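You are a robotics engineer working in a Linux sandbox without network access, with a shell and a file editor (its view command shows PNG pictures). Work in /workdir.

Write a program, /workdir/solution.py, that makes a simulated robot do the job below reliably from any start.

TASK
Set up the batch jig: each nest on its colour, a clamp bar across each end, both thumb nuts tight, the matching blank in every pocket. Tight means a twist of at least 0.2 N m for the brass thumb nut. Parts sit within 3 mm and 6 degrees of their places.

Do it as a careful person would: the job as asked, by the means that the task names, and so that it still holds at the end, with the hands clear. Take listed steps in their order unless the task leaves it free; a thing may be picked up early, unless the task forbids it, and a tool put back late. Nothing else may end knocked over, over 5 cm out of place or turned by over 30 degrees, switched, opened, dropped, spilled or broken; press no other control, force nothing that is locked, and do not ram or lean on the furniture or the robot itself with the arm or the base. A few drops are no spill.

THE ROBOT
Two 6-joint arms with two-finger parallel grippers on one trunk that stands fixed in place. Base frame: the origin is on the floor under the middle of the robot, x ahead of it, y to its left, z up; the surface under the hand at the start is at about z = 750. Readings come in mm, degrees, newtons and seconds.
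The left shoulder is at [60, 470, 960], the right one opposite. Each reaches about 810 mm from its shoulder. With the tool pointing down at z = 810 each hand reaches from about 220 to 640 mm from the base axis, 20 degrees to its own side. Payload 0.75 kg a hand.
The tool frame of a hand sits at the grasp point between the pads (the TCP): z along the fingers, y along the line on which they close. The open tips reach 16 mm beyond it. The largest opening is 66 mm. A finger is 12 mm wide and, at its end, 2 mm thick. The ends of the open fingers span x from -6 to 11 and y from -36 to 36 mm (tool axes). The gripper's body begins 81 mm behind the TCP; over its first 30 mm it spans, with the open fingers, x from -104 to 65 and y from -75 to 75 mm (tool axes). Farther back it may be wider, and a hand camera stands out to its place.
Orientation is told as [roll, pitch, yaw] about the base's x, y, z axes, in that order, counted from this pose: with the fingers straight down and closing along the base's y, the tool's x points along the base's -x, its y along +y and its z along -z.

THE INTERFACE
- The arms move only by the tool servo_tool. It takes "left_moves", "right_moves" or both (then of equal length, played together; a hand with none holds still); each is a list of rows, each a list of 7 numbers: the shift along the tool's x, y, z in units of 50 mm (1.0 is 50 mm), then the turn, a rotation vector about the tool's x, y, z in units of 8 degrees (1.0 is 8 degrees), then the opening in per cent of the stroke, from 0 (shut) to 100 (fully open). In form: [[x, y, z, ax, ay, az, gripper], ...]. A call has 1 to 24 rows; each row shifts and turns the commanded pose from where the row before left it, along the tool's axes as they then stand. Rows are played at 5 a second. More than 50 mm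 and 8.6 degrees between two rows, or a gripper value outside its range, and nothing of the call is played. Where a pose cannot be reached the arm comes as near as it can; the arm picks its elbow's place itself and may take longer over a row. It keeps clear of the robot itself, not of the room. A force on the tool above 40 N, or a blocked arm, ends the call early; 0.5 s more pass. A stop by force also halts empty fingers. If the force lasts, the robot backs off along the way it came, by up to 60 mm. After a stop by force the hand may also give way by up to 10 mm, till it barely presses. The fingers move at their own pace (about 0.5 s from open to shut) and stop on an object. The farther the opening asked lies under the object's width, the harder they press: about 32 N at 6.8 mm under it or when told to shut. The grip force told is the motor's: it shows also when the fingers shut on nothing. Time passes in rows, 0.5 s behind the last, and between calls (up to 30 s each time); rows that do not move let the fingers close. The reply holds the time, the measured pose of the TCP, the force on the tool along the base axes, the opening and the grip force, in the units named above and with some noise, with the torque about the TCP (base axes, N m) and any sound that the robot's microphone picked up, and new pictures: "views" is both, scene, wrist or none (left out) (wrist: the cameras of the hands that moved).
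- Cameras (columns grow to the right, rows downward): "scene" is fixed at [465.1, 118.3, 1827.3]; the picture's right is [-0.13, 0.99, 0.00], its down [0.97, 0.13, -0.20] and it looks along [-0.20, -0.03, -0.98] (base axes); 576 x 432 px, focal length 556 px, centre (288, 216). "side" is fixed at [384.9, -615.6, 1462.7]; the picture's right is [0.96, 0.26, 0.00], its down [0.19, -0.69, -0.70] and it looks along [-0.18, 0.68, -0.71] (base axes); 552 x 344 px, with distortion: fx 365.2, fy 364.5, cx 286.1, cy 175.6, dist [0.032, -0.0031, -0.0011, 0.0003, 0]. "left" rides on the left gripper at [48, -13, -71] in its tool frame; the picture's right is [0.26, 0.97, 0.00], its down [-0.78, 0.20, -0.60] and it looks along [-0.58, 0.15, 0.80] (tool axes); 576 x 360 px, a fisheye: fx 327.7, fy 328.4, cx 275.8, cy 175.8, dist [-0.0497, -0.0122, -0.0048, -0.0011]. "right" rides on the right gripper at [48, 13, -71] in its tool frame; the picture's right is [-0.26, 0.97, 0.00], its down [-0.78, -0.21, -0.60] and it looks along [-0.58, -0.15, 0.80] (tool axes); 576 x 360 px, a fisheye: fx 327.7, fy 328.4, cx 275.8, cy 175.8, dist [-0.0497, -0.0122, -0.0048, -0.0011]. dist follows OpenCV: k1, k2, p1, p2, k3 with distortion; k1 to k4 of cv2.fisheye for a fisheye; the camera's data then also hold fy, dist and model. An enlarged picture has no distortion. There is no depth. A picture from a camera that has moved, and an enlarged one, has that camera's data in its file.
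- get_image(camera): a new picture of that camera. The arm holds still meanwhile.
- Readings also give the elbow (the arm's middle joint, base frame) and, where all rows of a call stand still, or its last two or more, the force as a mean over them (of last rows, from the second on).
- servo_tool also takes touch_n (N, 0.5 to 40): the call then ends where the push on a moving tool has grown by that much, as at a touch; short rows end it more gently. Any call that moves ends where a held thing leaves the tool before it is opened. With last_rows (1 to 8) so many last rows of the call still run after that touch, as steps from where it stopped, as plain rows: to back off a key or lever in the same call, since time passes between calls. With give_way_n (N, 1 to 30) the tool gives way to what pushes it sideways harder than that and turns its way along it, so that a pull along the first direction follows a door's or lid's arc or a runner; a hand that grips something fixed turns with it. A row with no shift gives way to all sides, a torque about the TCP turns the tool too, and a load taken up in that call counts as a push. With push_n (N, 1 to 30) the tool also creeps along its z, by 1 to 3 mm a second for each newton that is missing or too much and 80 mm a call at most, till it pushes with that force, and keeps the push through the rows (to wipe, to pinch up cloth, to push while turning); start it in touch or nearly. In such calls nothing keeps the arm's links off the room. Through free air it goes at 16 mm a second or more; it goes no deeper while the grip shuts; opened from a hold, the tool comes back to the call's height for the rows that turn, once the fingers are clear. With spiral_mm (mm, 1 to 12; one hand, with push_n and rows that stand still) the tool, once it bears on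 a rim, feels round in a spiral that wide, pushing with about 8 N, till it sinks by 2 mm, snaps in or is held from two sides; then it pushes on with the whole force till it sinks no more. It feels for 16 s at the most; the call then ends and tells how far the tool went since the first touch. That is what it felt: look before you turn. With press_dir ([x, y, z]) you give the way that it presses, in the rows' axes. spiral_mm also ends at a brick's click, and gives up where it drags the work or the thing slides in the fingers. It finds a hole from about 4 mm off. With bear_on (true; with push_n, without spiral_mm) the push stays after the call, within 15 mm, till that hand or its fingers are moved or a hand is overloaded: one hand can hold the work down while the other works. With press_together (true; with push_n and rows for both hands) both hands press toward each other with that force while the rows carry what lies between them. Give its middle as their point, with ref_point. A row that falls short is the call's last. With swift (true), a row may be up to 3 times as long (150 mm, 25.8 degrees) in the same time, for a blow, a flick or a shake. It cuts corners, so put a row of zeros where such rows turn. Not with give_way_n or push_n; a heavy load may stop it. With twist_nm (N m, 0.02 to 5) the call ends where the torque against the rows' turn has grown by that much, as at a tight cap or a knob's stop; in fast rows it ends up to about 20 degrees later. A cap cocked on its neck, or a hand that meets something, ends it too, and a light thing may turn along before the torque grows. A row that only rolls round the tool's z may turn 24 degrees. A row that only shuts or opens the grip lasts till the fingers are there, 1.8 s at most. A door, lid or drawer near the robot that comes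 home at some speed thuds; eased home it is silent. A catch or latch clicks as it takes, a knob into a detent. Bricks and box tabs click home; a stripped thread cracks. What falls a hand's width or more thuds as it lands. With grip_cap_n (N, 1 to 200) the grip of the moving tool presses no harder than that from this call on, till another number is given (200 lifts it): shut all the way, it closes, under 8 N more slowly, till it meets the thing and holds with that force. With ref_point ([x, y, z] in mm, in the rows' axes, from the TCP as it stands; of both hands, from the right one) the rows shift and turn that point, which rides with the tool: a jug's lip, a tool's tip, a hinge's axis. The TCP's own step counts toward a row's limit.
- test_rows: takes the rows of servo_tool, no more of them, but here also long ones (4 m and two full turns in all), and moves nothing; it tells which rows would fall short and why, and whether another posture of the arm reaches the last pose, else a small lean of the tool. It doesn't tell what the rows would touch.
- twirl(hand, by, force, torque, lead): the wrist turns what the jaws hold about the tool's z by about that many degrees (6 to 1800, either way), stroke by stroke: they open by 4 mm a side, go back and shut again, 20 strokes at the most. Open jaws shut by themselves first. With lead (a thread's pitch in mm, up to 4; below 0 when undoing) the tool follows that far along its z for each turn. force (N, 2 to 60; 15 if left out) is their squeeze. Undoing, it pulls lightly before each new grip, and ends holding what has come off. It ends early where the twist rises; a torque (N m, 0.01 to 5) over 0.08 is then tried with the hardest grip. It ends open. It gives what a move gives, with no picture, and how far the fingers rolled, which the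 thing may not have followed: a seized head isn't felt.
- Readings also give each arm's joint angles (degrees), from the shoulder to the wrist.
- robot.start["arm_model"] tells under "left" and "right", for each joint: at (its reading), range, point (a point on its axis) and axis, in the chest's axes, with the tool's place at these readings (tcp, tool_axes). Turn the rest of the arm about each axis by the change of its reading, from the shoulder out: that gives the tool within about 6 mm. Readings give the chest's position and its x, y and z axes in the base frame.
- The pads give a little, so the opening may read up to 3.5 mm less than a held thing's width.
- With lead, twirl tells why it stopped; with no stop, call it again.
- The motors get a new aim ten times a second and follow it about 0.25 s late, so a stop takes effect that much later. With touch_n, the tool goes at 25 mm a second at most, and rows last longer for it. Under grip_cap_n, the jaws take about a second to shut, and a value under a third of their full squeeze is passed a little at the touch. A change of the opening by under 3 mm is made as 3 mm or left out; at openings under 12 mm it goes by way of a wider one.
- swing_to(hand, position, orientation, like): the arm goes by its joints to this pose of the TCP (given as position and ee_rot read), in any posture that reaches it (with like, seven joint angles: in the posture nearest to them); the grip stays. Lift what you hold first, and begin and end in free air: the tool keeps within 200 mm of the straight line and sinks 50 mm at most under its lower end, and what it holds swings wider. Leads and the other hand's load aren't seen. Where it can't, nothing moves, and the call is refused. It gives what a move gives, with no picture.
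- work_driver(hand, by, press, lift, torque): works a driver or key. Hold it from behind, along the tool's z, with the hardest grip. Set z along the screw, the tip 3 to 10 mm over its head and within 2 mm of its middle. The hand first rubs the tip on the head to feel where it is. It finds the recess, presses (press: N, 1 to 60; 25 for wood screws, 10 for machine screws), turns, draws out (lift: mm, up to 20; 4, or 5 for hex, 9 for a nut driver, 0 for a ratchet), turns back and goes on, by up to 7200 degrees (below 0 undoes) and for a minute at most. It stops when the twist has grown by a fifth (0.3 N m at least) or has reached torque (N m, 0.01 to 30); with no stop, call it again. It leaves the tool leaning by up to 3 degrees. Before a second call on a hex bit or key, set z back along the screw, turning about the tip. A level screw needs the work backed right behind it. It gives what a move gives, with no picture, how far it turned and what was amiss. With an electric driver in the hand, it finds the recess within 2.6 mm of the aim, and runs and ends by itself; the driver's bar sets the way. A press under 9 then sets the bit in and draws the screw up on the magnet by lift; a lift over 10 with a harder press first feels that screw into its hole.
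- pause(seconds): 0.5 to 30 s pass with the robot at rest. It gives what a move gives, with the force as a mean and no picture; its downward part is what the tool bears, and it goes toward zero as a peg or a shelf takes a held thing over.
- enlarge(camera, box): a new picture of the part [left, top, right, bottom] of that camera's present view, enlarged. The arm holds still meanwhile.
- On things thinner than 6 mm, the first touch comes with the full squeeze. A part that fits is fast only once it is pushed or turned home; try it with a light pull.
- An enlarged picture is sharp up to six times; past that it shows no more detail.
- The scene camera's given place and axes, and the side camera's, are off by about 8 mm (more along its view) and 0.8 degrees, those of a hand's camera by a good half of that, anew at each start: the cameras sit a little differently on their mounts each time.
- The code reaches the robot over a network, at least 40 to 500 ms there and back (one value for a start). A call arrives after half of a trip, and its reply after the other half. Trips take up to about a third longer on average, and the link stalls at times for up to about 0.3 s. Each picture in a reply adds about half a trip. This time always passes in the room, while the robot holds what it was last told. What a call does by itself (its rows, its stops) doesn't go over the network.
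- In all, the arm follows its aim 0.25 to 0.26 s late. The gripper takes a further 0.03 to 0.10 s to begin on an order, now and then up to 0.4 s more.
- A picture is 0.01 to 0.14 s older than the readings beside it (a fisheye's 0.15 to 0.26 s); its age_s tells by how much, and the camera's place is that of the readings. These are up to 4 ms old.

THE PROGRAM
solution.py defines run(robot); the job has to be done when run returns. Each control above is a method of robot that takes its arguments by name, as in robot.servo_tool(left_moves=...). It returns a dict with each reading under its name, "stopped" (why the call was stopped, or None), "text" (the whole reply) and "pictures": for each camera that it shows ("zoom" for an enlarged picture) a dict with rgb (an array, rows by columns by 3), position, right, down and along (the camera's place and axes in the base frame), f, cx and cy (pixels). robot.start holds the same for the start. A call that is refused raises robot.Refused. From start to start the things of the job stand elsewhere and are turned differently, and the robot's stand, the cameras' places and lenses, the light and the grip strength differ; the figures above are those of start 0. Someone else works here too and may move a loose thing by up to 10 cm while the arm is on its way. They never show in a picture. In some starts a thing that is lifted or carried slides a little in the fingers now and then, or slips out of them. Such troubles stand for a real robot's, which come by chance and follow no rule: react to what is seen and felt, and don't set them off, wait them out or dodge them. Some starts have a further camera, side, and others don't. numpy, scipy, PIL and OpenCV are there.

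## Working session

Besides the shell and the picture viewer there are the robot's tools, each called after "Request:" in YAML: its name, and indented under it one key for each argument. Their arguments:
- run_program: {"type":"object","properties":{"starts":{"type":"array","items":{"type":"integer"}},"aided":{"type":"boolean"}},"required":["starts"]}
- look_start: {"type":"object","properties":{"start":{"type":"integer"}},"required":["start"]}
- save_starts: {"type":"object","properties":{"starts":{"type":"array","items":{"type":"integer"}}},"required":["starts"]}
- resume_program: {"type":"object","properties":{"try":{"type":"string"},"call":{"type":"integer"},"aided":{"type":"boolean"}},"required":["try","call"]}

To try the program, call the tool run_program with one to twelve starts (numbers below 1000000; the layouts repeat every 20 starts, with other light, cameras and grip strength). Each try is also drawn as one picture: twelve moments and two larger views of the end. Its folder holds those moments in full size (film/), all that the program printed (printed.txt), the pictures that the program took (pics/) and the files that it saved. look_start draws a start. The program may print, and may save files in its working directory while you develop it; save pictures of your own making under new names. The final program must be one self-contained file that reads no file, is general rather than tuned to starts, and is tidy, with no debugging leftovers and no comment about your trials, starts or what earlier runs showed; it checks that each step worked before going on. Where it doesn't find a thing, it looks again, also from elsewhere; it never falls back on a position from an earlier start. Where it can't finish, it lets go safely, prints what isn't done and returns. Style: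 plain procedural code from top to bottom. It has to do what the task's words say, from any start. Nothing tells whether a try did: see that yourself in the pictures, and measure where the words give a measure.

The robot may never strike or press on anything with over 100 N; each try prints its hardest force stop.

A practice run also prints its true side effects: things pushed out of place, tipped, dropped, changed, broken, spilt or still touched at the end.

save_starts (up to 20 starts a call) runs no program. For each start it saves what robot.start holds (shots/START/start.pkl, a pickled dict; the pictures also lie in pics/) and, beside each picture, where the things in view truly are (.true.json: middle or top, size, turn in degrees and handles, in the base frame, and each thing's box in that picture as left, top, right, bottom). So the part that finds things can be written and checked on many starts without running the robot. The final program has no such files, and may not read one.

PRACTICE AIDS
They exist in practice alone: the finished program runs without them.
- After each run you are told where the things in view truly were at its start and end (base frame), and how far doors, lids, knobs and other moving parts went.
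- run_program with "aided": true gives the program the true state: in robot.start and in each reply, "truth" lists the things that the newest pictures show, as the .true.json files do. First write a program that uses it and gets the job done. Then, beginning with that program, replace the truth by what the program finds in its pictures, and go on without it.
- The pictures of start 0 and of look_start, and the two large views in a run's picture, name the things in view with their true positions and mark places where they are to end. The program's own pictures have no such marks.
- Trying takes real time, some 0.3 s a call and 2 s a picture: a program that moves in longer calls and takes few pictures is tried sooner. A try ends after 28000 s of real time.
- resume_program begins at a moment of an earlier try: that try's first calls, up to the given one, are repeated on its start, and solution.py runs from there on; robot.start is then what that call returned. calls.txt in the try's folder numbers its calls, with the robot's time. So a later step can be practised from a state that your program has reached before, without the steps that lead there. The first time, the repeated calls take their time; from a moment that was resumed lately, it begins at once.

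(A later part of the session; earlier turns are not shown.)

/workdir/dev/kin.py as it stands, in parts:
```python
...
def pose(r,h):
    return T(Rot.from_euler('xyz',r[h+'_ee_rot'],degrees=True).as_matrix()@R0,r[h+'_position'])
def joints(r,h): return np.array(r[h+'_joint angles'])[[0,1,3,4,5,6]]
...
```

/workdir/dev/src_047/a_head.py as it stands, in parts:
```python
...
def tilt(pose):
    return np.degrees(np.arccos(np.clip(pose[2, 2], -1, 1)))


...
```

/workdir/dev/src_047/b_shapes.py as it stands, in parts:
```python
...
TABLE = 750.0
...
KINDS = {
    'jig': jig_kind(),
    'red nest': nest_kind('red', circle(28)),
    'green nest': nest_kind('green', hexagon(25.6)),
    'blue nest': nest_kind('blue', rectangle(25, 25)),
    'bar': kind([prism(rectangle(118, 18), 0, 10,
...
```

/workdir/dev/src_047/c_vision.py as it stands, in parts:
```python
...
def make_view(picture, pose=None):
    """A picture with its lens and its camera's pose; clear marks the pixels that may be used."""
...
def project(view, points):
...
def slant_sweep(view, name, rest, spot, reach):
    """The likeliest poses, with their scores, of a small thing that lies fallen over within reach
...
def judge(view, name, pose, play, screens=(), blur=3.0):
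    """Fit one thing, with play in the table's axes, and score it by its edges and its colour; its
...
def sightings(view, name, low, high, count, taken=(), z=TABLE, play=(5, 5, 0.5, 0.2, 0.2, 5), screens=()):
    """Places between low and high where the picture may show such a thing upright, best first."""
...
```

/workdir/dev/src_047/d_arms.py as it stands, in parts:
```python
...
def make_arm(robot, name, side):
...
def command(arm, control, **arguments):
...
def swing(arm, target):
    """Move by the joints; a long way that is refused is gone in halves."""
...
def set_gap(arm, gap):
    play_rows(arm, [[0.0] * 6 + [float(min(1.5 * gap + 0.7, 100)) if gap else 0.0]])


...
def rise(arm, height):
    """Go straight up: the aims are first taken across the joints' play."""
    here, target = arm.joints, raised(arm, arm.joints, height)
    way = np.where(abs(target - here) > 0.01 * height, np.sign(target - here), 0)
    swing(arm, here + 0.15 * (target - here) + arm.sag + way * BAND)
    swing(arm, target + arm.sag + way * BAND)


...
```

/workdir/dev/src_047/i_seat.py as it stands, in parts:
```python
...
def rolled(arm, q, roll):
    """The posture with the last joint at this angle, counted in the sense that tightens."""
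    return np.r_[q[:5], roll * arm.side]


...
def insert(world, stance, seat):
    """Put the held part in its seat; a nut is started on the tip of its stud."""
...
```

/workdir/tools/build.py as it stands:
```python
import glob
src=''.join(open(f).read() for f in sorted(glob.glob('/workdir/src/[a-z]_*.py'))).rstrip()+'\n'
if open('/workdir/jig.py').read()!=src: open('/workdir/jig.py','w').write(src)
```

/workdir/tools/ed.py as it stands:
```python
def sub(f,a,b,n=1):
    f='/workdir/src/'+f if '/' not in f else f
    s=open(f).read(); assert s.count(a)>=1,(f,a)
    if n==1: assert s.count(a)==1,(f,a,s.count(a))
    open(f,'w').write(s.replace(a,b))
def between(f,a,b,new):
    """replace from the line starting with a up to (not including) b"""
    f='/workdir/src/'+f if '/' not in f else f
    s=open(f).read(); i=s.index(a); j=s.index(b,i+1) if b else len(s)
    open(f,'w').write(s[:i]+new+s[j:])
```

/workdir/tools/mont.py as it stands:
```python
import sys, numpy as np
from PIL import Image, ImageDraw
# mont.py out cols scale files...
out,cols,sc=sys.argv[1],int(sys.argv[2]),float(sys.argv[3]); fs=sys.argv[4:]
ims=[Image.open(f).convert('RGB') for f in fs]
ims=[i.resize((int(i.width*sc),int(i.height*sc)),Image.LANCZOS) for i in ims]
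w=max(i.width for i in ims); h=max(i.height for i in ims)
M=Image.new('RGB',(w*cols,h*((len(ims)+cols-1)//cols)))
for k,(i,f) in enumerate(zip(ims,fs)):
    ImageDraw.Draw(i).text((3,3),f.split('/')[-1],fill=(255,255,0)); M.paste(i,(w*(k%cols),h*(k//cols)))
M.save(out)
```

View /workdir/view/ends.png

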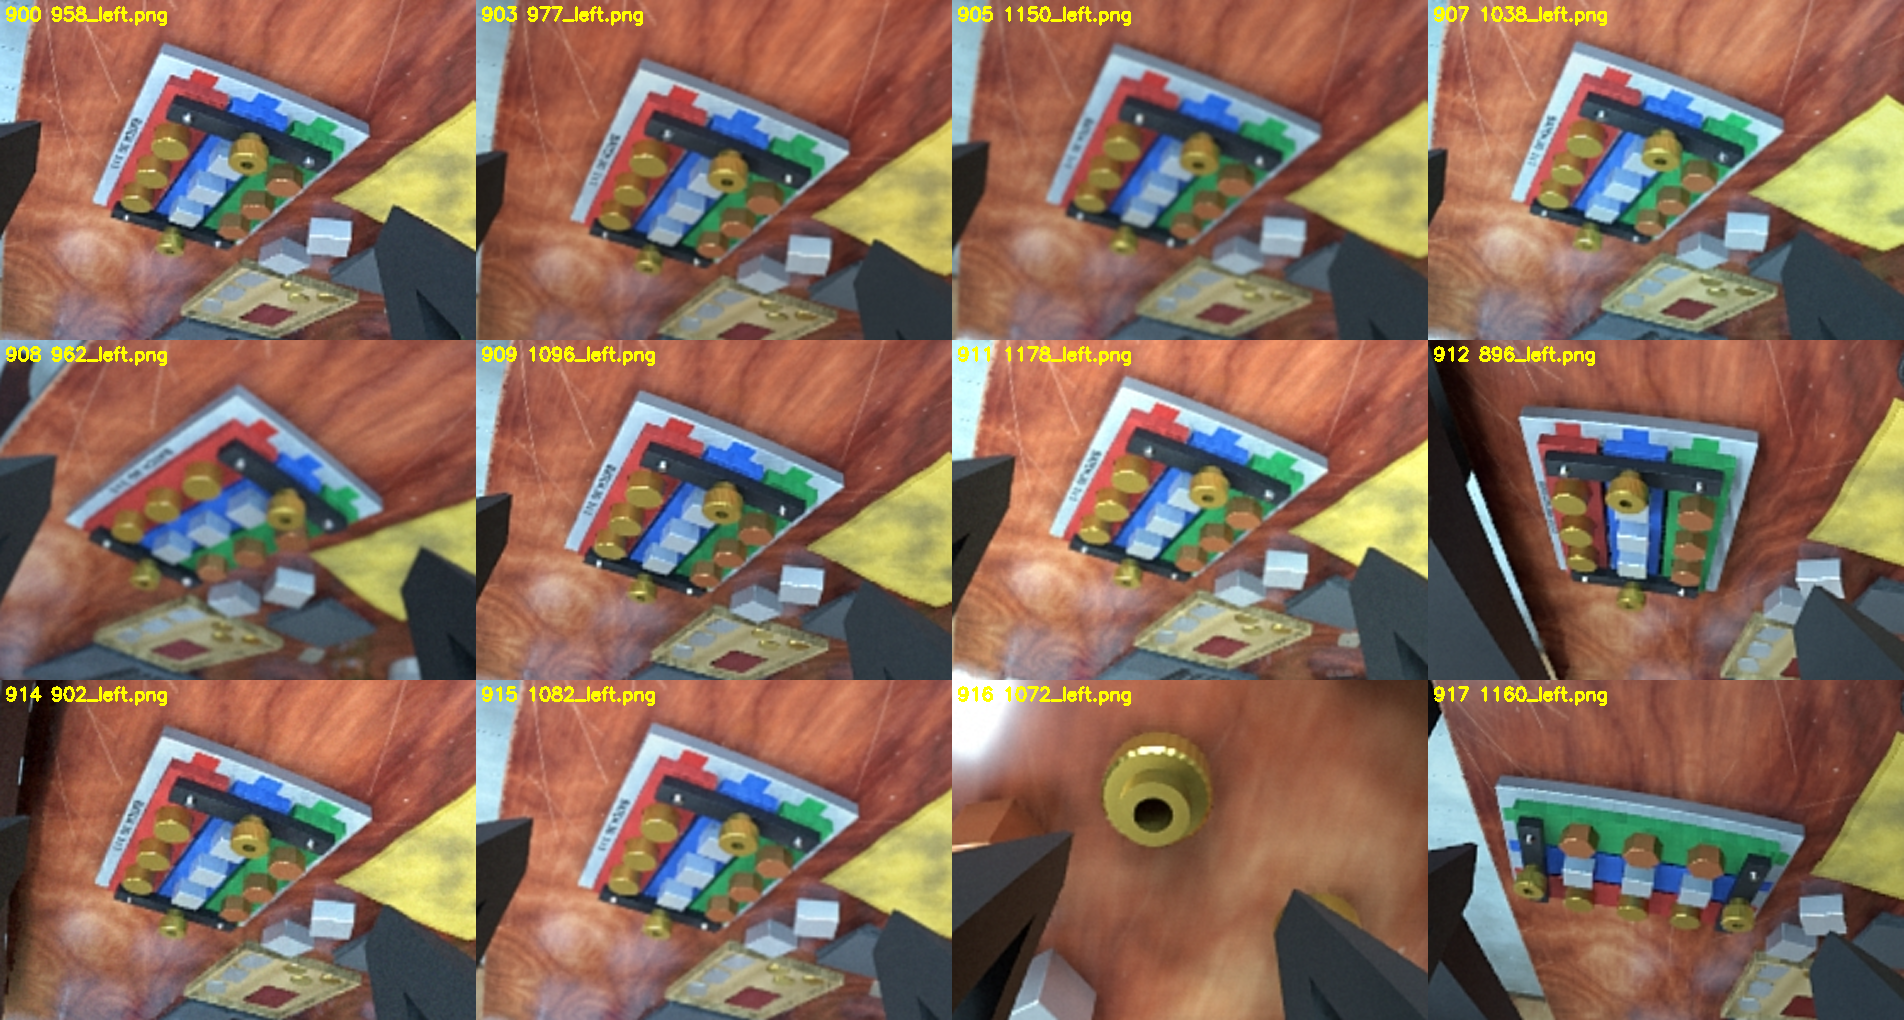

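View /workdir/runs/048_start916/film.png

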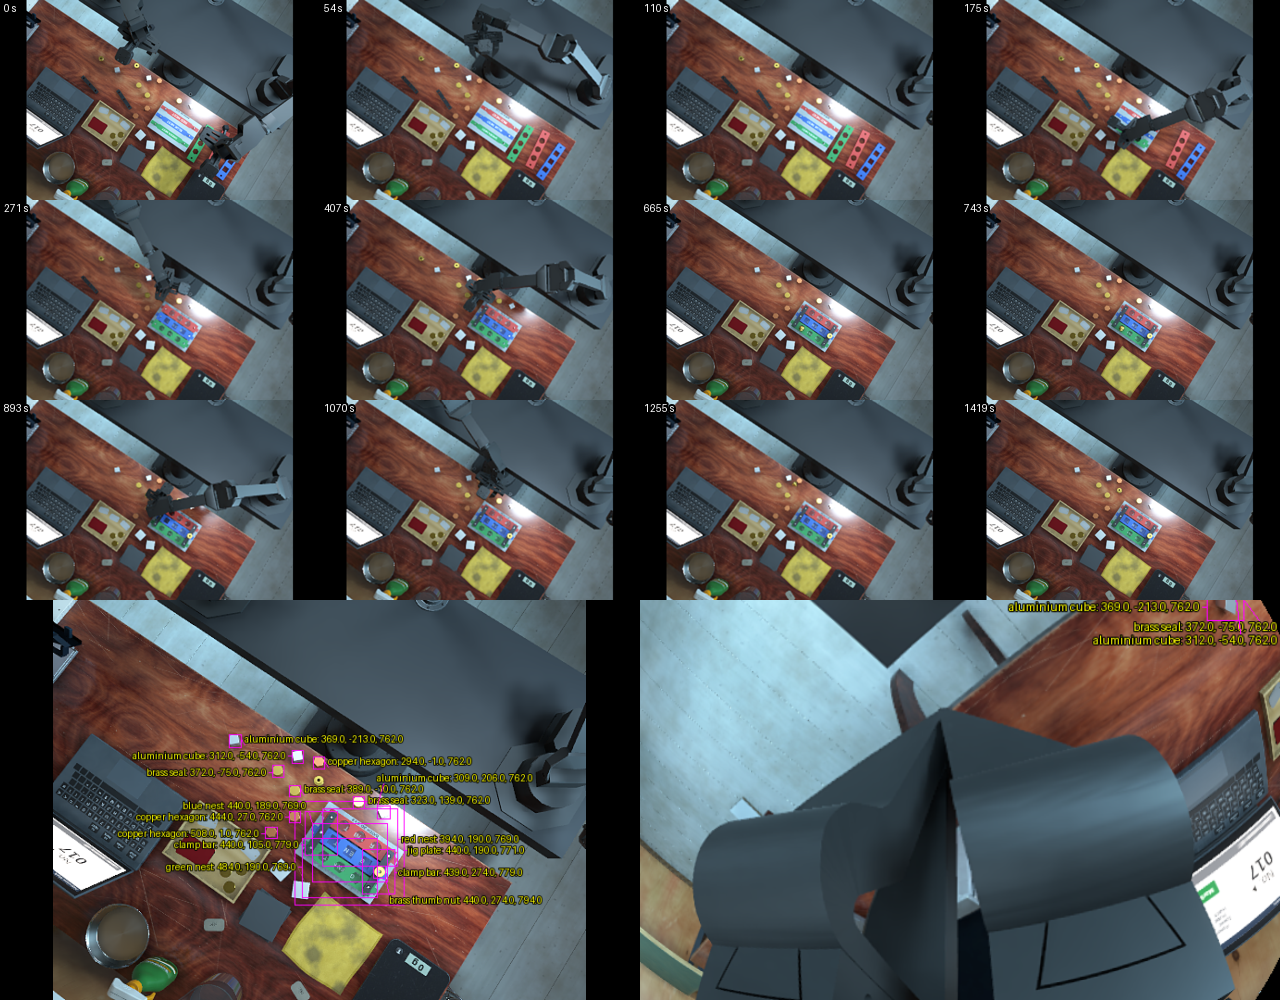

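```bash
cd /workdir; python - <<'EOF'
import glob,os
ps=sorted(glob.glob('runs/048_start916/pics/*.png'),key=lambda p:int(os.path.basename(p).split('_')[0]))
print(' '.join(os.path.basename(p)[:-4] for p in ps if 'zoom' not in p))
EOF
ls runs/048_start916/pics | head -5; cat runs/048_start916/pics/1072_left.json | head -c 900; grep -n "def sightings" -A28 jig.py; grep -n "def judge" -A22 jig.py; grep -n "def sweep" -A32 jig.py
```

```text
000_scene 000_left 000_right 000_side 008_scene 021_left 025_left 029_left 032_left 036_left 039_left 043_left 047_left 053_right 057_right 060_right 064_right 067_right 071_right 075_right 078_right 085_left 091_right 096_right 101_right 107_left 111_left 116_left 121_left 138_left 144_left 154_left 159_left 173_left 176_left 183_left 192_left 199_left 209_left 214_left 218_left 227_left 235_right 258_left 272_left 277_left 285_left 293_right 311_scene 323_left 329_right 352_left 364_left 367_left 373_left 380_left 388_left 392_left 404_left 409_left 420_left 425_left 483_left 490_right 503_right 511_right 517_right 528_right 536_scene 548_left 552_left 559_scene 571_left 575_left 579_left 588_scene 600_left 605_left 613_scene 625_left 629_left 633_left 659_right 667_scene 679_left 683_left 687_left 711_right 719_scene 731_left 735_left 740_right 745_left 750_right 755_right 760_left 765_right 770_left 774_left 780_right 784_right 789_left 793_left 801_right 805_right 813_left 817_left 823_right 844_right 865_left 874_scene 886_left 890_left 894_left 899_right 904_left 909_right 914_right 919_left 924_right 928_right 933_left 937_left 945_right 949_right 958_left 962_left 966_left 970_left 974_left 982_scene 994_left 999_right 1004_left 1028_left 1036_right 1052_scene 1064_left 1068_left 1072_left
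000_left.json
000_left.png
000_right.json
000_right.png
000_scene.json
{"position": [333.8, 83.9, 877.8], "right": [0.9864, 0.1637, 0.0099], "down": [0.1168, -0.7433, 0.6587], "along": [0.1152, -0.6486, -0.7524], "f": 327.7, "cx": 275.8, "cy": 175.8, "fy": 328.4, "dist": [-0.0497, -0.0122, -0.0048, -0.0011], "model": "fisheye", "age_s": 0.219}539:def sightings(view, name, low, high, count, taken=(), z=TABLE, play=(5, 5, 0.5, 0.2, 0.2, 5), screens=()):
540-    """Places between low and high where the picture may show such a thing upright, best first."""
541-    long = KINDS[name].symmetry >= 180
542-    headings = np.arange(0, 180 if long else KINDS[name].symmetry or 1, 2.5 if long else 10)
543-    poses = sweep(view, name, z, low, high, headings, 2 if long else 1, 4 * count)
544-    poses = [p for p in poses if not any(encloses(t, middle(name, p)) for t in taken)][:count]
545-    if name == 'jig':
546-        poses += [p @ turn('z', 180) for p in poses]
547-    found = [slide_along(view, judge(view, name, p, play, screens), play, screens) for p in poses]
548-    return sorted(found, key=lambda f: -f.score)
549-
550-
551-def choose(found, wanted, least):
552-    """The best sightings that do not overlap, as many of each name as are wanted."""
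553-    chosen = []
554-    for f in sorted(found, key=lambda f: -f.score):
555-        room = wanted.count(f.name) > [c.name for c in chosen].count(f.name)
556-        if room and f.score > least and not any(
557-                encloses(a, middle(b.name, b.pose), 5) for c in chosen for a, b in ((c, f), (f, c))):
558-            chosen.append(f)
559-    return chosen
560-
561-
562-# ---------------------------------------------------------------- arms
563-
564-UPPER_ARM, CRANK = np.hypot(300, 59.55), np.degrees(np.arctan2(59.55, 300))
565-FOREARM, HAND = 300.0, 199.6
566-LOWEST = np.array([-160, -95, 16, -170, -102, -172])
567-HIGHEST = np.array([160, 68.5, 168, 170, 122, 172])
498:def judge(view, name, pose, play, screens=(), blur=3.0):
499-    """Fit one thing, with play in the table's axes, and score it by its edges and its colour; its
500-    evidence also counts how much of it shows. A nut that stands on its head gets a bonus, as the
501-    edges of its foot hardly show."""
502-    anchor = shift(*pose[:3, 3])
503-    result = fit(view, bodies(name, pose), anchor, play, screens, blur)
504-    result.name, result.pose, result.seat = name, result.pose @ inv(anchor) @ pose, None
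505-    tint = 0.4 + 0.6 * colour_match(view, name, result.pose, screens)
506-    result.score = result.share * tint * (1.15 if name == 'nut' and tilt(pose) > 135 else 1)
507-    result.evidence = result.count * (result.share - 0.3) * tint
508-    return result
509-
510-
511-def slide_along(view, seen, play, screens=()):
512-    """A long part also matches a hole or two off its place; take the place with the most evidence."""
513-    others = [judge(view, seen.name, seen.pose @ shift(k * LONG[seen.name]), play, screens)
514-              for k in (-2, -1, 1, 2) if seen.name in LONG and seen.score > 0.3]
515-    return max((f for f in others if f.evidence > 1.1 * seen.evidence), key=lambda f: f.evidence, default=seen)
516-
517-
518-def jiggle(view, seen, screens, dice, count):
519-    """Try other ways for a long part to lie: nearer or farther, rolled, pitched, a hole further on."""
520-    eye = view.pose[:3, 3]
428:def sweep(view, name, z, low, high, headings, grain, count, rest=np.eye(4)):
429-    """The likeliest poses of a thing that rests at height z with its middle between low and
430-    high, by the edge directions in a plan view at the height of its top."""
431-    points, ways, face1, face2 = (part @ rest[:3, :3].T for part in np.hsplit(KINDS[name].solids[0].edges, 4))
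432-    ups, sharp = np.c_[face1[:, 2], face2[:, 2]], (face1 * face2).sum(1) < 0.9
433-    shown = (ups.max(1) > 0.05) & (sharp | (ups.min(1) < 0.05))
434-    points, ways = points[shown] + rest[:3, 3], ways[shown]
435-    rim = int(norm(points[:, :2], axis=1).max() / grain) + 3
436-    xs, ys = (np.arange(a - rim * grain, b + rim * grain, grain) for a, b in zip(low, high))
437-    field = plan_field(view, plan_grid(xs, ys, z + points[:, 2].mean()))
438-    scores = [edge_match(field, apply(turn('z', a), points) / grain, apply(turn('z', a), ways), rim) for a in headings]
439-    best, angles = np.max(scores, 0), np.asarray(headings)[np.argmax(scores, 0)]
440-    peaks = np.argwhere(best == cv2.dilate(best, np.ones((9, 9), np.uint8)))
441-    peaks = peaks[np.argsort(-best[tuple(peaks.T)])[:count]]
442-    return [shift(xs[j + rim], ys[i + rim], z) @ turn('z', angles[i, j]) @ rest for i, j in peaks]
443-
444-
445-# Each colour is one or more boxes of (hue, saturation, value), from low to high.
446-COLOURS = {
447-    'red': [((-20, 0.22, 0.2), (9, 1, 1))],
448-    'green': [((115, 0.22, 0.15), (178, 1, 1))],
449-    'blue': [((200, 0.38, 0.2), (245, 1, 1))],
450-    'black': [((120, 0, 0), (290, 0.55, 0.5)), ((-60, 0, 0), (300, 0.2, 0.5))],
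451-    'brass': [((37, 0.2, 0.25), (80, 1, 1))],
452-    'copper': [((14, 0.2, 0.25), (40, 1, 1))],
453-    'steel': [((130, 0, 0.3), (250, 0.4, 1)), ((-60, 0, 0.3), (300, 0.15, 1))],
454-}
455-
456-
457-def has_colour(rgb, colour):
458-    """Which pixels show this colour; glare counts as nearly right."""
459-    hsv = cv2.cvtColor(rgb / 255, cv2.COLOR_RGB2HSV)
460-    hsv[..., 0] = (hsv[..., 0] + 60) % 360 - 60
```

```bash
cd /workdir/runs/048_start916/pics; python /workdir/tools/mont.py /workdir/view/a.png 4 0.8 503_right.png 511_right.png 517_right.png 528_right.png 548_left.png 605_left.png 633_left.png 659_right.png 687_left.png 711_right.png 823_right.png 844_right.png 865_left.png 974_left.png 1004_left.png 1028_left.png 1036_right.png 1064_left.png 1068_left.png 1072_left.png
```

```text
(no output)
```

View /workdir/view/a.png

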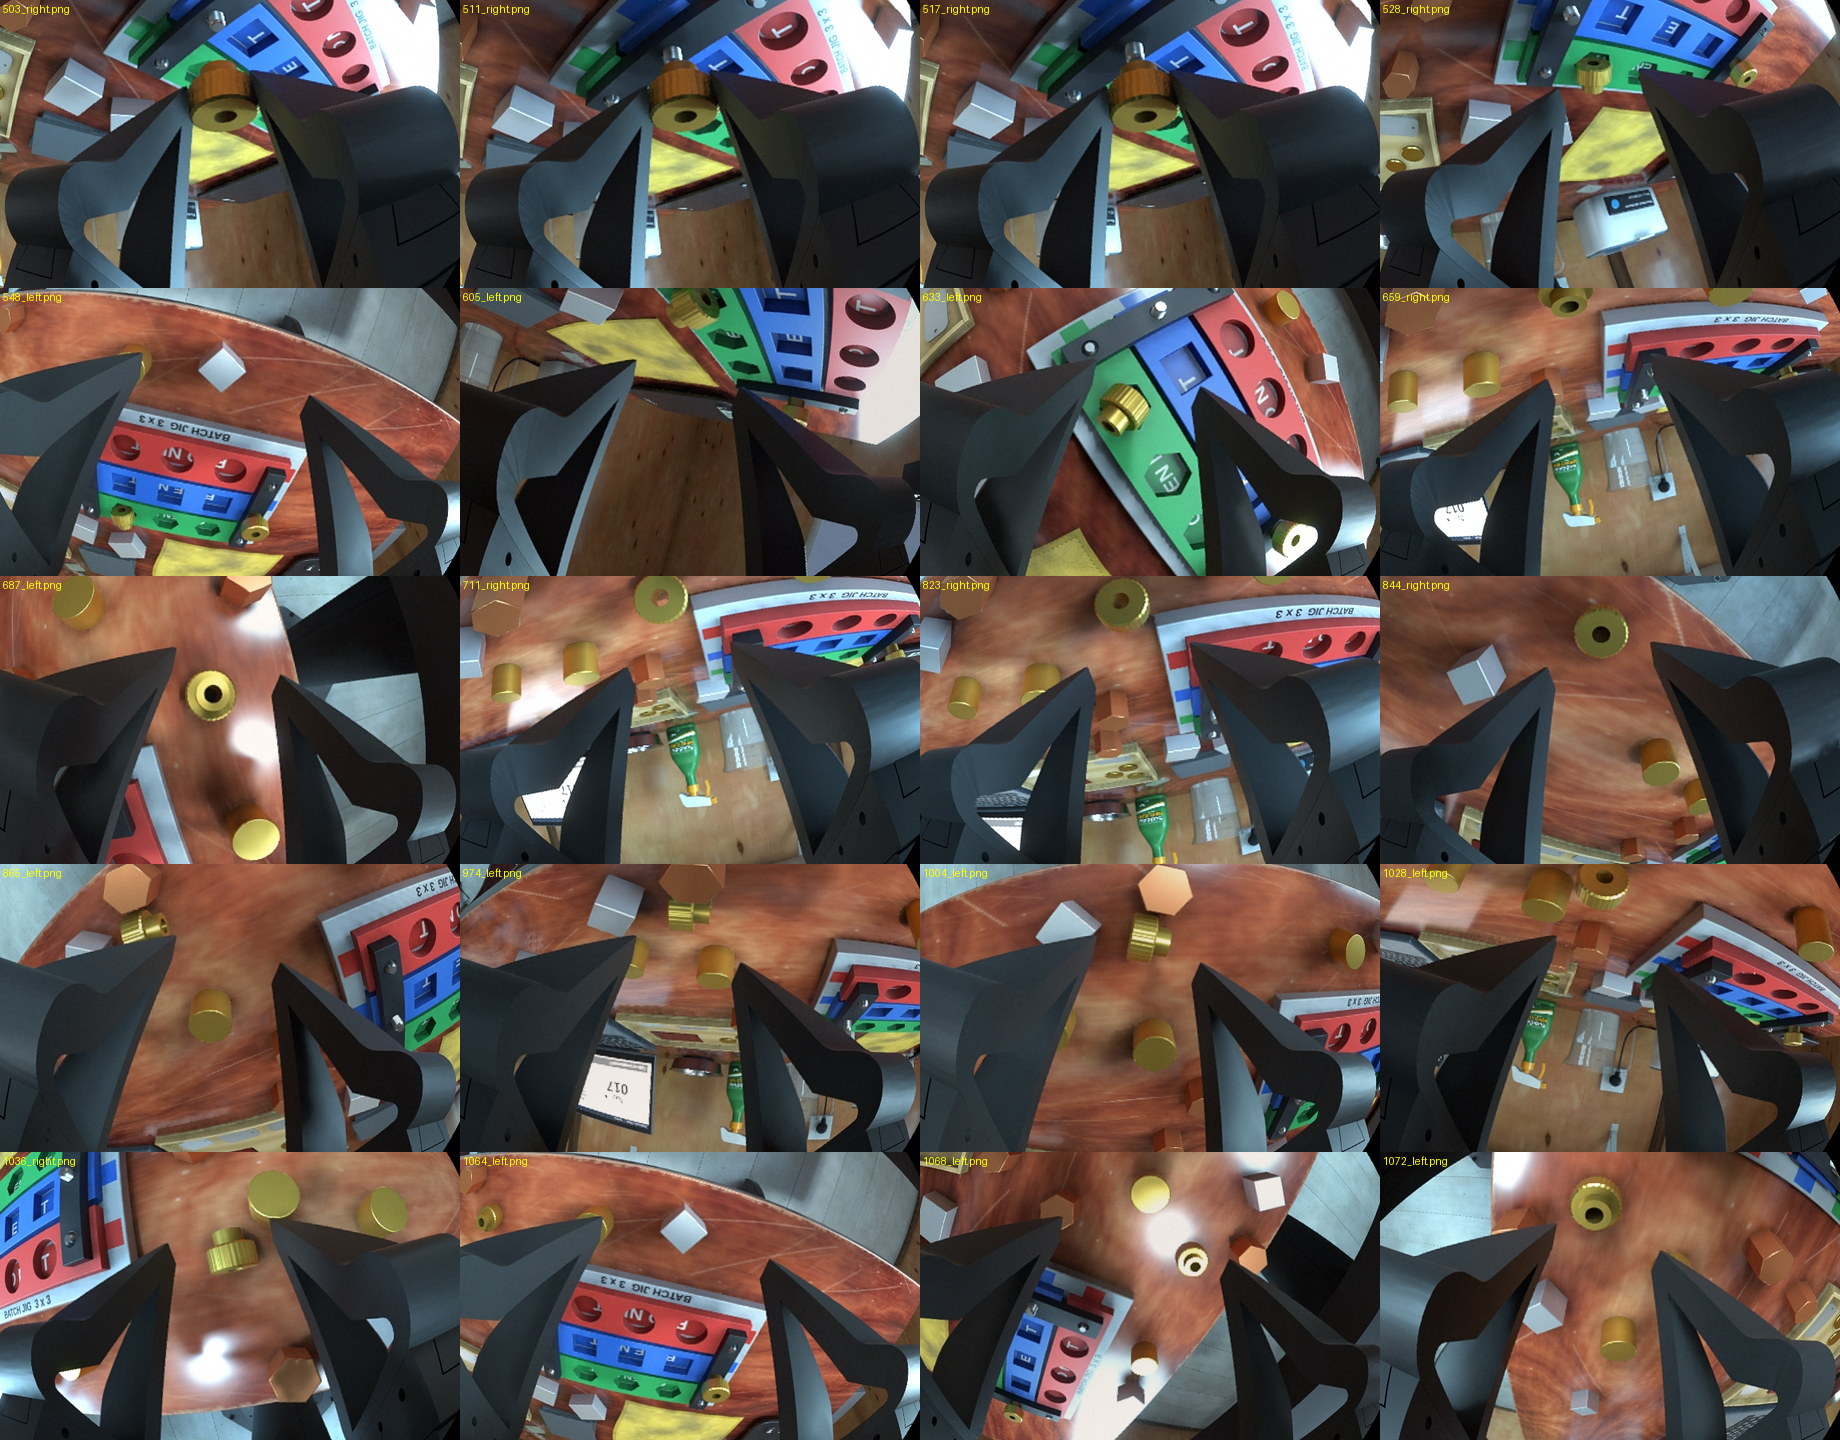

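```bash
cd /workdir; python - <<'EOF'
L=[l.split() for l in open('runs/048_start916/calls.txt')]
imgs=[i for i,l in enumerate(L) if l[-1] in('get_image','enlarge')]
import glob,os
ps=sorted(glob.glob('runs/048_start916/pics/*.png'),key=lambda p:int(os.path.basename(p).split('_')[0]))[4:]
k=[i for i,p in enumerate(ps) if '517_right' in p][0]
print(len(imgs),len(ps)); 
for l in L[imgs[k]-1:imgs[k+1]+1]: print(*l)
EOF
cat > tools/an105.py <<'EOF'
from dv import *
for n in ['1072_left','1068_left','1028_left','1004_left','865_left','823_right','711_right','659_right','687_left']:
    d=json.load(open('/workdir/runs/048_start916/pics/%s.json'%n)); d['rgb']=np.array(Image.open('/workdir/runs/048_start916/pics/%s.png'%n).convert('RGB'))
    v=make_view(d)
    px={'1072_left':(270,62),'1068_left':(340,133),'1028_left':(278,28),'1004_left':(288,92),'865_left':(180,80),'823_right':(252,36),'711_right':(252,30),'659_right':(236,12),'687_left':(264,148)}[n]
    g=np.array([[x,y,TABLE+11] for x in range(200,560,1) for y in range(-100,200,1)],float); u=project(v,g); c=g[norm(u-px,axis=1).argmin()]
    out=[]
    t=time.time()
    for rest in KINDS['nut'].rests[::2]:
        f=max((judge(v,'nut',f.pose@rest,(3,3,.7,.15,.15,3)) for f in sightings(v,'nut',c[:2]-20,c[:2]+20,3)),key=lambda f:f.score)
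        out.append('flat%.0f %.2f'%(tilt(rest),f.score))
    for rest in KINDS['nut'].rests[1:]:
        fs=[judge(v,'nut',f.pose,[5]*6) for f in slant_sweep(v,'nut',rest,np.r_[c[:2],TABLE],23)]
        f=max(fs,key=lambda f:f.score); out.append('rest%.0f %.2f t%.0f'%(tilt(rest),f.score,tilt(f.pose)))
    print(n,c[:2],' | '.join(out),'%.1fs'%(time.time()-t))
EOF
cd tools; python an105.py; cd ..; python - <<'EOF'
import glob,os
ps=sorted(glob.glob('/workdir/runs/048_start907/pics/*.png'),key=lambda p:int(os.path.basename(p).split('_')[0]))
print(' '.join(os.path.basename(p)[:-4] for p in ps if 'zoom' not in p)[:1200])
EOF
grep -c "nut does not sit" runs/04[127]_*/printed.txt | grep -v ":0"
```

```text
224 224
470 643.0 s pause
471 643.2 s get_image
472 644.4 s swing_to
473 645.4 s swing_to
474 646.4 s swing_to
475 647.4 s swing_to
476 648.3 s swing_to
477 649.4 s swing_to
478 650.9 s servo_tool
479 651.9 s swing_to
480 652.9 s swing_to
481 654.1 s pause
482 654.3 s get_image
1072_left [340.  39.] flat0 0.35 | flat180 0.34 | rest90 0.42 t92 | rest180 0.49 t168 | rest62 0.38 t56 0.3s
1068_left [346.  31.] flat0 0.53 | flat180 0.34 | rest90 0.27 t77 | rest180 0.38 t174 | rest62 0.36 t65 0.3s
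1028_left [382.  14.] flat0 0.33 | flat180 0.37 | rest90 0.58 t94 | rest180 0.16 t173 | rest62 0.19 t57 0.3s
1004_left [327.   0.] flat0 0.35 | flat180 0.38 | rest90 0.63 t93 | rest180 0.41 t172 | rest62 0.42 t67 0.3s
865_left [323.   1.] flat0 0.28 | flat180 0.21 | rest90 0.31 t90 | rest180 0.16 t168 | rest62 0.48 t58 0.3s
823_right [337.  71.] flat0 0.40 | flat180 0.22 | rest90 0.50 t68 | rest180 0.38 t174 | rest62 0.65 t62 0.3s
711_right [339.  72.] flat0 0.38 | flat180 0.27 | rest90 0.15 t99 | rest180 0.29 t175 | rest62 0.75 t61 0.3s
659_right [324.  69.] flat0 0.24 | flat180 0.21 | rest90 0.42 t87 | rest180 0.90 t178 | rest62 0.39 t64 0.3s
687_left [321.  65.] flat0 0.37 | flat180 0.60 | rest90 0.45 t88 | rest180 0.89 t174 | rest62 0.46 t59 0.3s
000_scene 000_left 000_right 000_side 008_scene 021_left 025_left 029_left 032_left 036_left 039_left 043_left 046_left 054_right 057_right 061_right 064_right 068_right 072_right 075_right 079_right 085_left 098_left 105_left 114_left 124_left 130_left 143_left 148_left 155_left 165_left 170_left 183_left 188_left 197_left 205_right 232_left 244_left 247_left 251_left 260_left 267_right 279_right 286_right 295_right 300_right 312_right 319_right 326_right 337_right 346_scene 358_left 363_left 367_left 389_left 400_left 406_left 417_left 421_left 479_left 486_right 499_right 507_right 518_right 522_right 597_right 602_right 616_right 624_right 628_right 637_right 643_right 655_right 660_right 668_right 676_right 680_right 689_right 695_right 707_right 714_right 720_right 731_right 737_right 752_right 759_right 769_right 774_right 786_right 792_right 800_right 810_right 817_right 826_right 831_right 844_right 849_right 853_right 863_right 868_right 892_left 903_left 908_left 912_left 921_left 930_left 937_right 963_left 976_left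 979_left 988_left 995_right 1007_right 1014_right 1020_right 1031_right 1038_left
```

```bash
cd /workdir; cat > solution.py <<'EOF'
import sys
sys.path.insert(0, '/workdir/tools')
import numpy as np
from scipy.spatial.transform import Rotation
import ed
def show(tag, r):
    print(tag, *[r['right_' + k] for k in ('position', 'ee_rot', 'wrist_force', 'moment', 'finger_gap', 'joint angles')])
def run(robot):
    r = robot.start; show('start', r)
    robot.get_image(camera='right')
    R = Rotation.from_euler('xyz', r['right_ee_rot'], degrees=True).as_matrix() @ np.diag([-1, 1, -1])
    up = R[2] / 50
    for k in range(4):
        r = robot.servo_tool(right_moves=[[*(2 * up).tolist(), 0, 0, 0, 0], [0] * 7], views='none'); show('up %d' % (2 * k + 2), r)
    robot.get_image(camera='right')
EOF
cd runs/048_start907/pics; python /workdir/tools/mont.py /workdir/view/a.png 4 0.8 312_right.png 319_right.png 326_right.png 337_right.png 358_left.png 363_left.png 367_left.png 389_left.png
```

```text
(no output)
```

View /workdir/view/a.png

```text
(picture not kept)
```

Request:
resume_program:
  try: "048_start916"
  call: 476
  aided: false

```text
start 916: the program ran to its end; ended at 656 s after 6 calls; force stops 0; side effects: jig nut1 is still touched; picture: runs/049_start916/film.png
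truly, at the start (base frame, mm): jig plate middle [440.0, 190.0, 771.0], turned -90.0 degrees; red nest middle [414.0, 429.0, 755.0], turned 7.0 degrees; brass seal middle [389.0, -10.0, 762.0], turned -2.0 degrees; brass seal middle [372.0, -75.0, 762.0], turned -53.0 degrees; brass seal middle [323.0, 139.0, 762.0], turned 24.0 degrees; blue nest middle [427.0, 513.0, 755.0], turned -3.0 degrees; aluminium cube middle [312.0, -54.0, 762.0], turned 134.0 degrees; aluminium cube middle [309.0, 206.0, 762.0], turned -32.0 degrees; aluminium cube middle [369.0, -213.0, 762.0], turned 135.0 degrees; green nest middle [438.0, 343.0, 755.0], turned 2.0 degrees; copper hexagon middle [508.0, 1.0, 762.0], turned -165.0 degrees; copper hexagon middle [294.0, -1.0, 762.0], turned 136.0 degrees; copper hexagon middle [444.0, 27.0, 762.0], turned 110.0 degrees; clamp bar middle [473.0, -97.0, 755.0], turned -110.0 degrees; clamp bar middle [510.0, -288.0, 755.0], turned -102.0 degrees; brass thumb nut middle [294.0, -143.0, 760.0], turned 178.0 degrees
truly, at the end (base frame, mm): jig plate middle [440.0, 190.0, 771.0], turned -90.0 degrees; red nest middle [394.0, 190.0, 769.0], turned -90.0 degrees; brass seal middle [389.0, -10.0, 762.0], turned -2.0 degrees; brass seal middle [372.0, -75.0, 762.0], turned -53.0 degrees; brass seal middle [323.0, 139.0, 762.0], turned 24.0 degrees; blue nest middle [440.0, 190.0, 769.0], turned -90.0 degrees; aluminium cube middle [312.0, -54.0, 762.0], turned 134.0 degrees; aluminium cube middle [309.0, 206.0, 762.0], turned -32.0 degrees; aluminium cube middle [369.0, -213.0, 762.0], turned 135.0 degrees; green nest middle [485.0, 189.0, 769.0], turned -90.0 degrees; copper hexagon middle [508.0, 1.0, 762.0], turned -165.0 degrees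; copper hexagon middle [294.0, -1.0, 762.0], turned 136.0 degrees; copper hexagon middle [444.0, 27.0, 762.0], turned 110.0 degrees; clamp bar middle [439.0, 106.0, 779.0], turned 0.0 degrees; clamp bar middle [440.0, 274.0, 779.0], turned -180.0 degrees; brass thumb nut middle [440.0, 274.0, 794.0], turned 91.0 degrees
start [434.4, 102.8, 818.4] [5.2, -30.4, 48.1] [1.3, 1.9, -6.8] [-0.15, -0.33, -0.02] 24.6 [56.6, 60.1, 0.0, 42.9, 1.2, 46.2, 6.4]
up 2 [434.3, 102.8, 818.5] [5.2, -30.4, 48.1] [2.4, 5.6, -9.5] [-0.13, -0.35, 0.06] 24.6 [56.6, 60.1, 0.0, 42.9, 1.2, 46.2, 6.4]
up 4 [434.3, 102.7, 818.6] [5.2, -30.4, 48.1] [4.4, 6.5, -12.3] [-0.09, -0.33, -0.01] 24.6 [56.6, 60.1, 0.0, 42.9, 1.2, 46.3, 6.4]
up 6 [434.2, 102.6, 818.6] [5.2, -30.3, 48.2] [5.6, 8.5, -13.4] [-0.13, -0.33, 0.02] 24.6 [56.6, 60.1, 0.0, 42.9, 1.2, 46.3, 6.4]
up 8 [434.2, 102.6, 818.7] [5.2, -30.3, 48.2] [10.3, 13.2, -13.7] [-0.16, -0.25, 0.0] 24.6 [56.6, 60.1, 0.0, 42.9, 1.2, 46.3, 6.4]
```

```bash
cd /workdir; cp dev/jig_047.py solution.py
```

```text
(no output)
```

```bash
cd /workdir; cat > tools/exp49.py <<'EOF'
import sys
sys.path.insert(0, '/workdir')
import numpy as np, jig as J
np.set_printoptions(precision=1, suppress=True)
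def run(robot):
    arm = J.make_arm(robot, 'right', 1)
    def show(tag):
        r = J.command(arm, robot.pause, seconds=0.5)
        print(tag, *[r['right_' + k] for k in ('position', 'wrist_force', 'moment', 'finger_gap')], arm.joints)
    def pic(): robot.get_image(camera='right')
    exec(open('/workdir/tools/exp49_steps.txt').read(), dict(J=J, arm=arm, show=show, pic=pic, np=np, robot=robot))
EOF
cat > tools/exp49_steps.txt <<'EOF'
roll = arm.joints[5] - 10
J.swing(arm, J.rolled(arm, arm.joints + arm.sag, roll + 45 - 0.7 * 29)); show('rolled'); pic()
J.set_gap(arm, arm.gap + 7); show('open'); pic()
J.rise(arm, 42); show('up'); pic()
EOF
printf "import sys\nsys.path.insert(0, '/workdir/tools')\nfrom exp49 import run\n" > solution.py
```

```text
(no output)
```

Request:
resume_program:
  try: "048_start916"
  call: 476
  aided: false

```text
start 916: the program ran to its end; ended at 659 s after 10 calls; force stops 0; side effects: none; picture: runs/050_start916/film.png
truly, at the start (base frame, mm): jig plate middle [440.0, 190.0, 771.0], turned -90.0 degrees; red nest middle [414.0, 429.0, 755.0], turned 7.0 degrees; brass seal middle [389.0, -10.0, 762.0], turned -2.0 degrees; brass seal middle [372.0, -75.0, 762.0], turned -53.0 degrees; brass seal middle [323.0, 139.0, 762.0], turned 24.0 degrees; blue nest middle [427.0, 513.0, 755.0], turned -3.0 degrees; aluminium cube middle [312.0, -54.0, 762.0], turned 134.0 degrees; aluminium cube middle [309.0, 206.0, 762.0], turned -32.0 degrees; aluminium cube middle [369.0, -213.0, 762.0], turned 135.0 degrees; green nest middle [438.0, 343.0, 755.0], turned 2.0 degrees; copper hexagon middle [508.0, 1.0, 762.0], turned -165.0 degrees; copper hexagon middle [294.0, -1.0, 762.0], turned 136.0 degrees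; copper hexagon middle [444.0, 27.0, 762.0], turned 110.0 degrees; clamp bar middle [473.0, -97.0, 755.0], turned -110.0 degrees; clamp bar middle [510.0, -288.0, 755.0], turned -102.0 degrees; brass thumb nut middle [294.0, -143.0, 760.0], turned 178.0 degrees
truly, at the end (base frame, mm): jig plate middle [440.0, 190.0, 771.0], turned -90.0 degrees; red nest middle [394.0, 190.0, 769.0], turned -90.0 degrees; brass seal middle [389.0, -10.0, 762.0], turned -2.0 degrees; brass seal middle [372.0, -75.0, 762.0], turned -53.0 degrees; brass seal middle [323.0, 139.0, 762.0], turned 24.0 degrees; blue nest middle [440.0, 190.0, 769.0], turned -90.0 degrees; aluminium cube middle [309.0, 206.0, 762.0], turned -32.0 degrees; aluminium cube middle [369.0, -213.0, 762.0], turned 135.0 degrees; green nest middle [485.0, 189.0, 769.0], turned -90.0 degrees; copper hexagon middle [508.0, 1.0, 762.0], turned -165.0 degrees; copper hexagon middle [294.0, -1.0, 762.0], turned 136.0 degrees; copper hexagon middle [444.0, 27.0, 762.0], turned 110.0 degrees; clamp bar middle [439.0, 106.0, 779.0], turned 0.0 degrees; clamp bar middle [440.0, 274.0, 779.0], turned -180.0 degrees; brass thumb nut middle [440.0, 274.0, 794.0], turned 91.0 degrees; brass thumb nut middle [440.0, 106.0, 802.0], turned 26.0 degrees
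rolled [434.2, 103.0, 818.6] [1.2, 2.1, 2.2] [-0.36, -0.25, 0.09] 25.5 [56.6 60.2 42.8  1.1 46.2 20.2]
open [433.6, 103.3, 817.7] [2.7, 3.0, 0.2] [-0.07, -0.02, 0.05] 32.5 [56.7 60.1 43.2  1.2 45.8 20.9]
up [432.8, 101.7, 853.2] [-0.3, -0.4, -1.4] [0.05, -0.03, 0.04] 32.5 [56.7 57.8 40.6  1.1 51.5 21. ]
```

```bash
cd /workdir; cp dev/jig_047.py solution.py; ls runs/049_start916/pics runs/050_start916/pics | grep png; python tools/mont.py view/a.png 3 1 $(ls runs/049_start916/pics/*right.png | tail -2) $(ls runs/050_start916/pics/*right.png | tail -3)
```

```text
525_right.png
531_right.png
528_right.png
531_right.png
535_right.png
```

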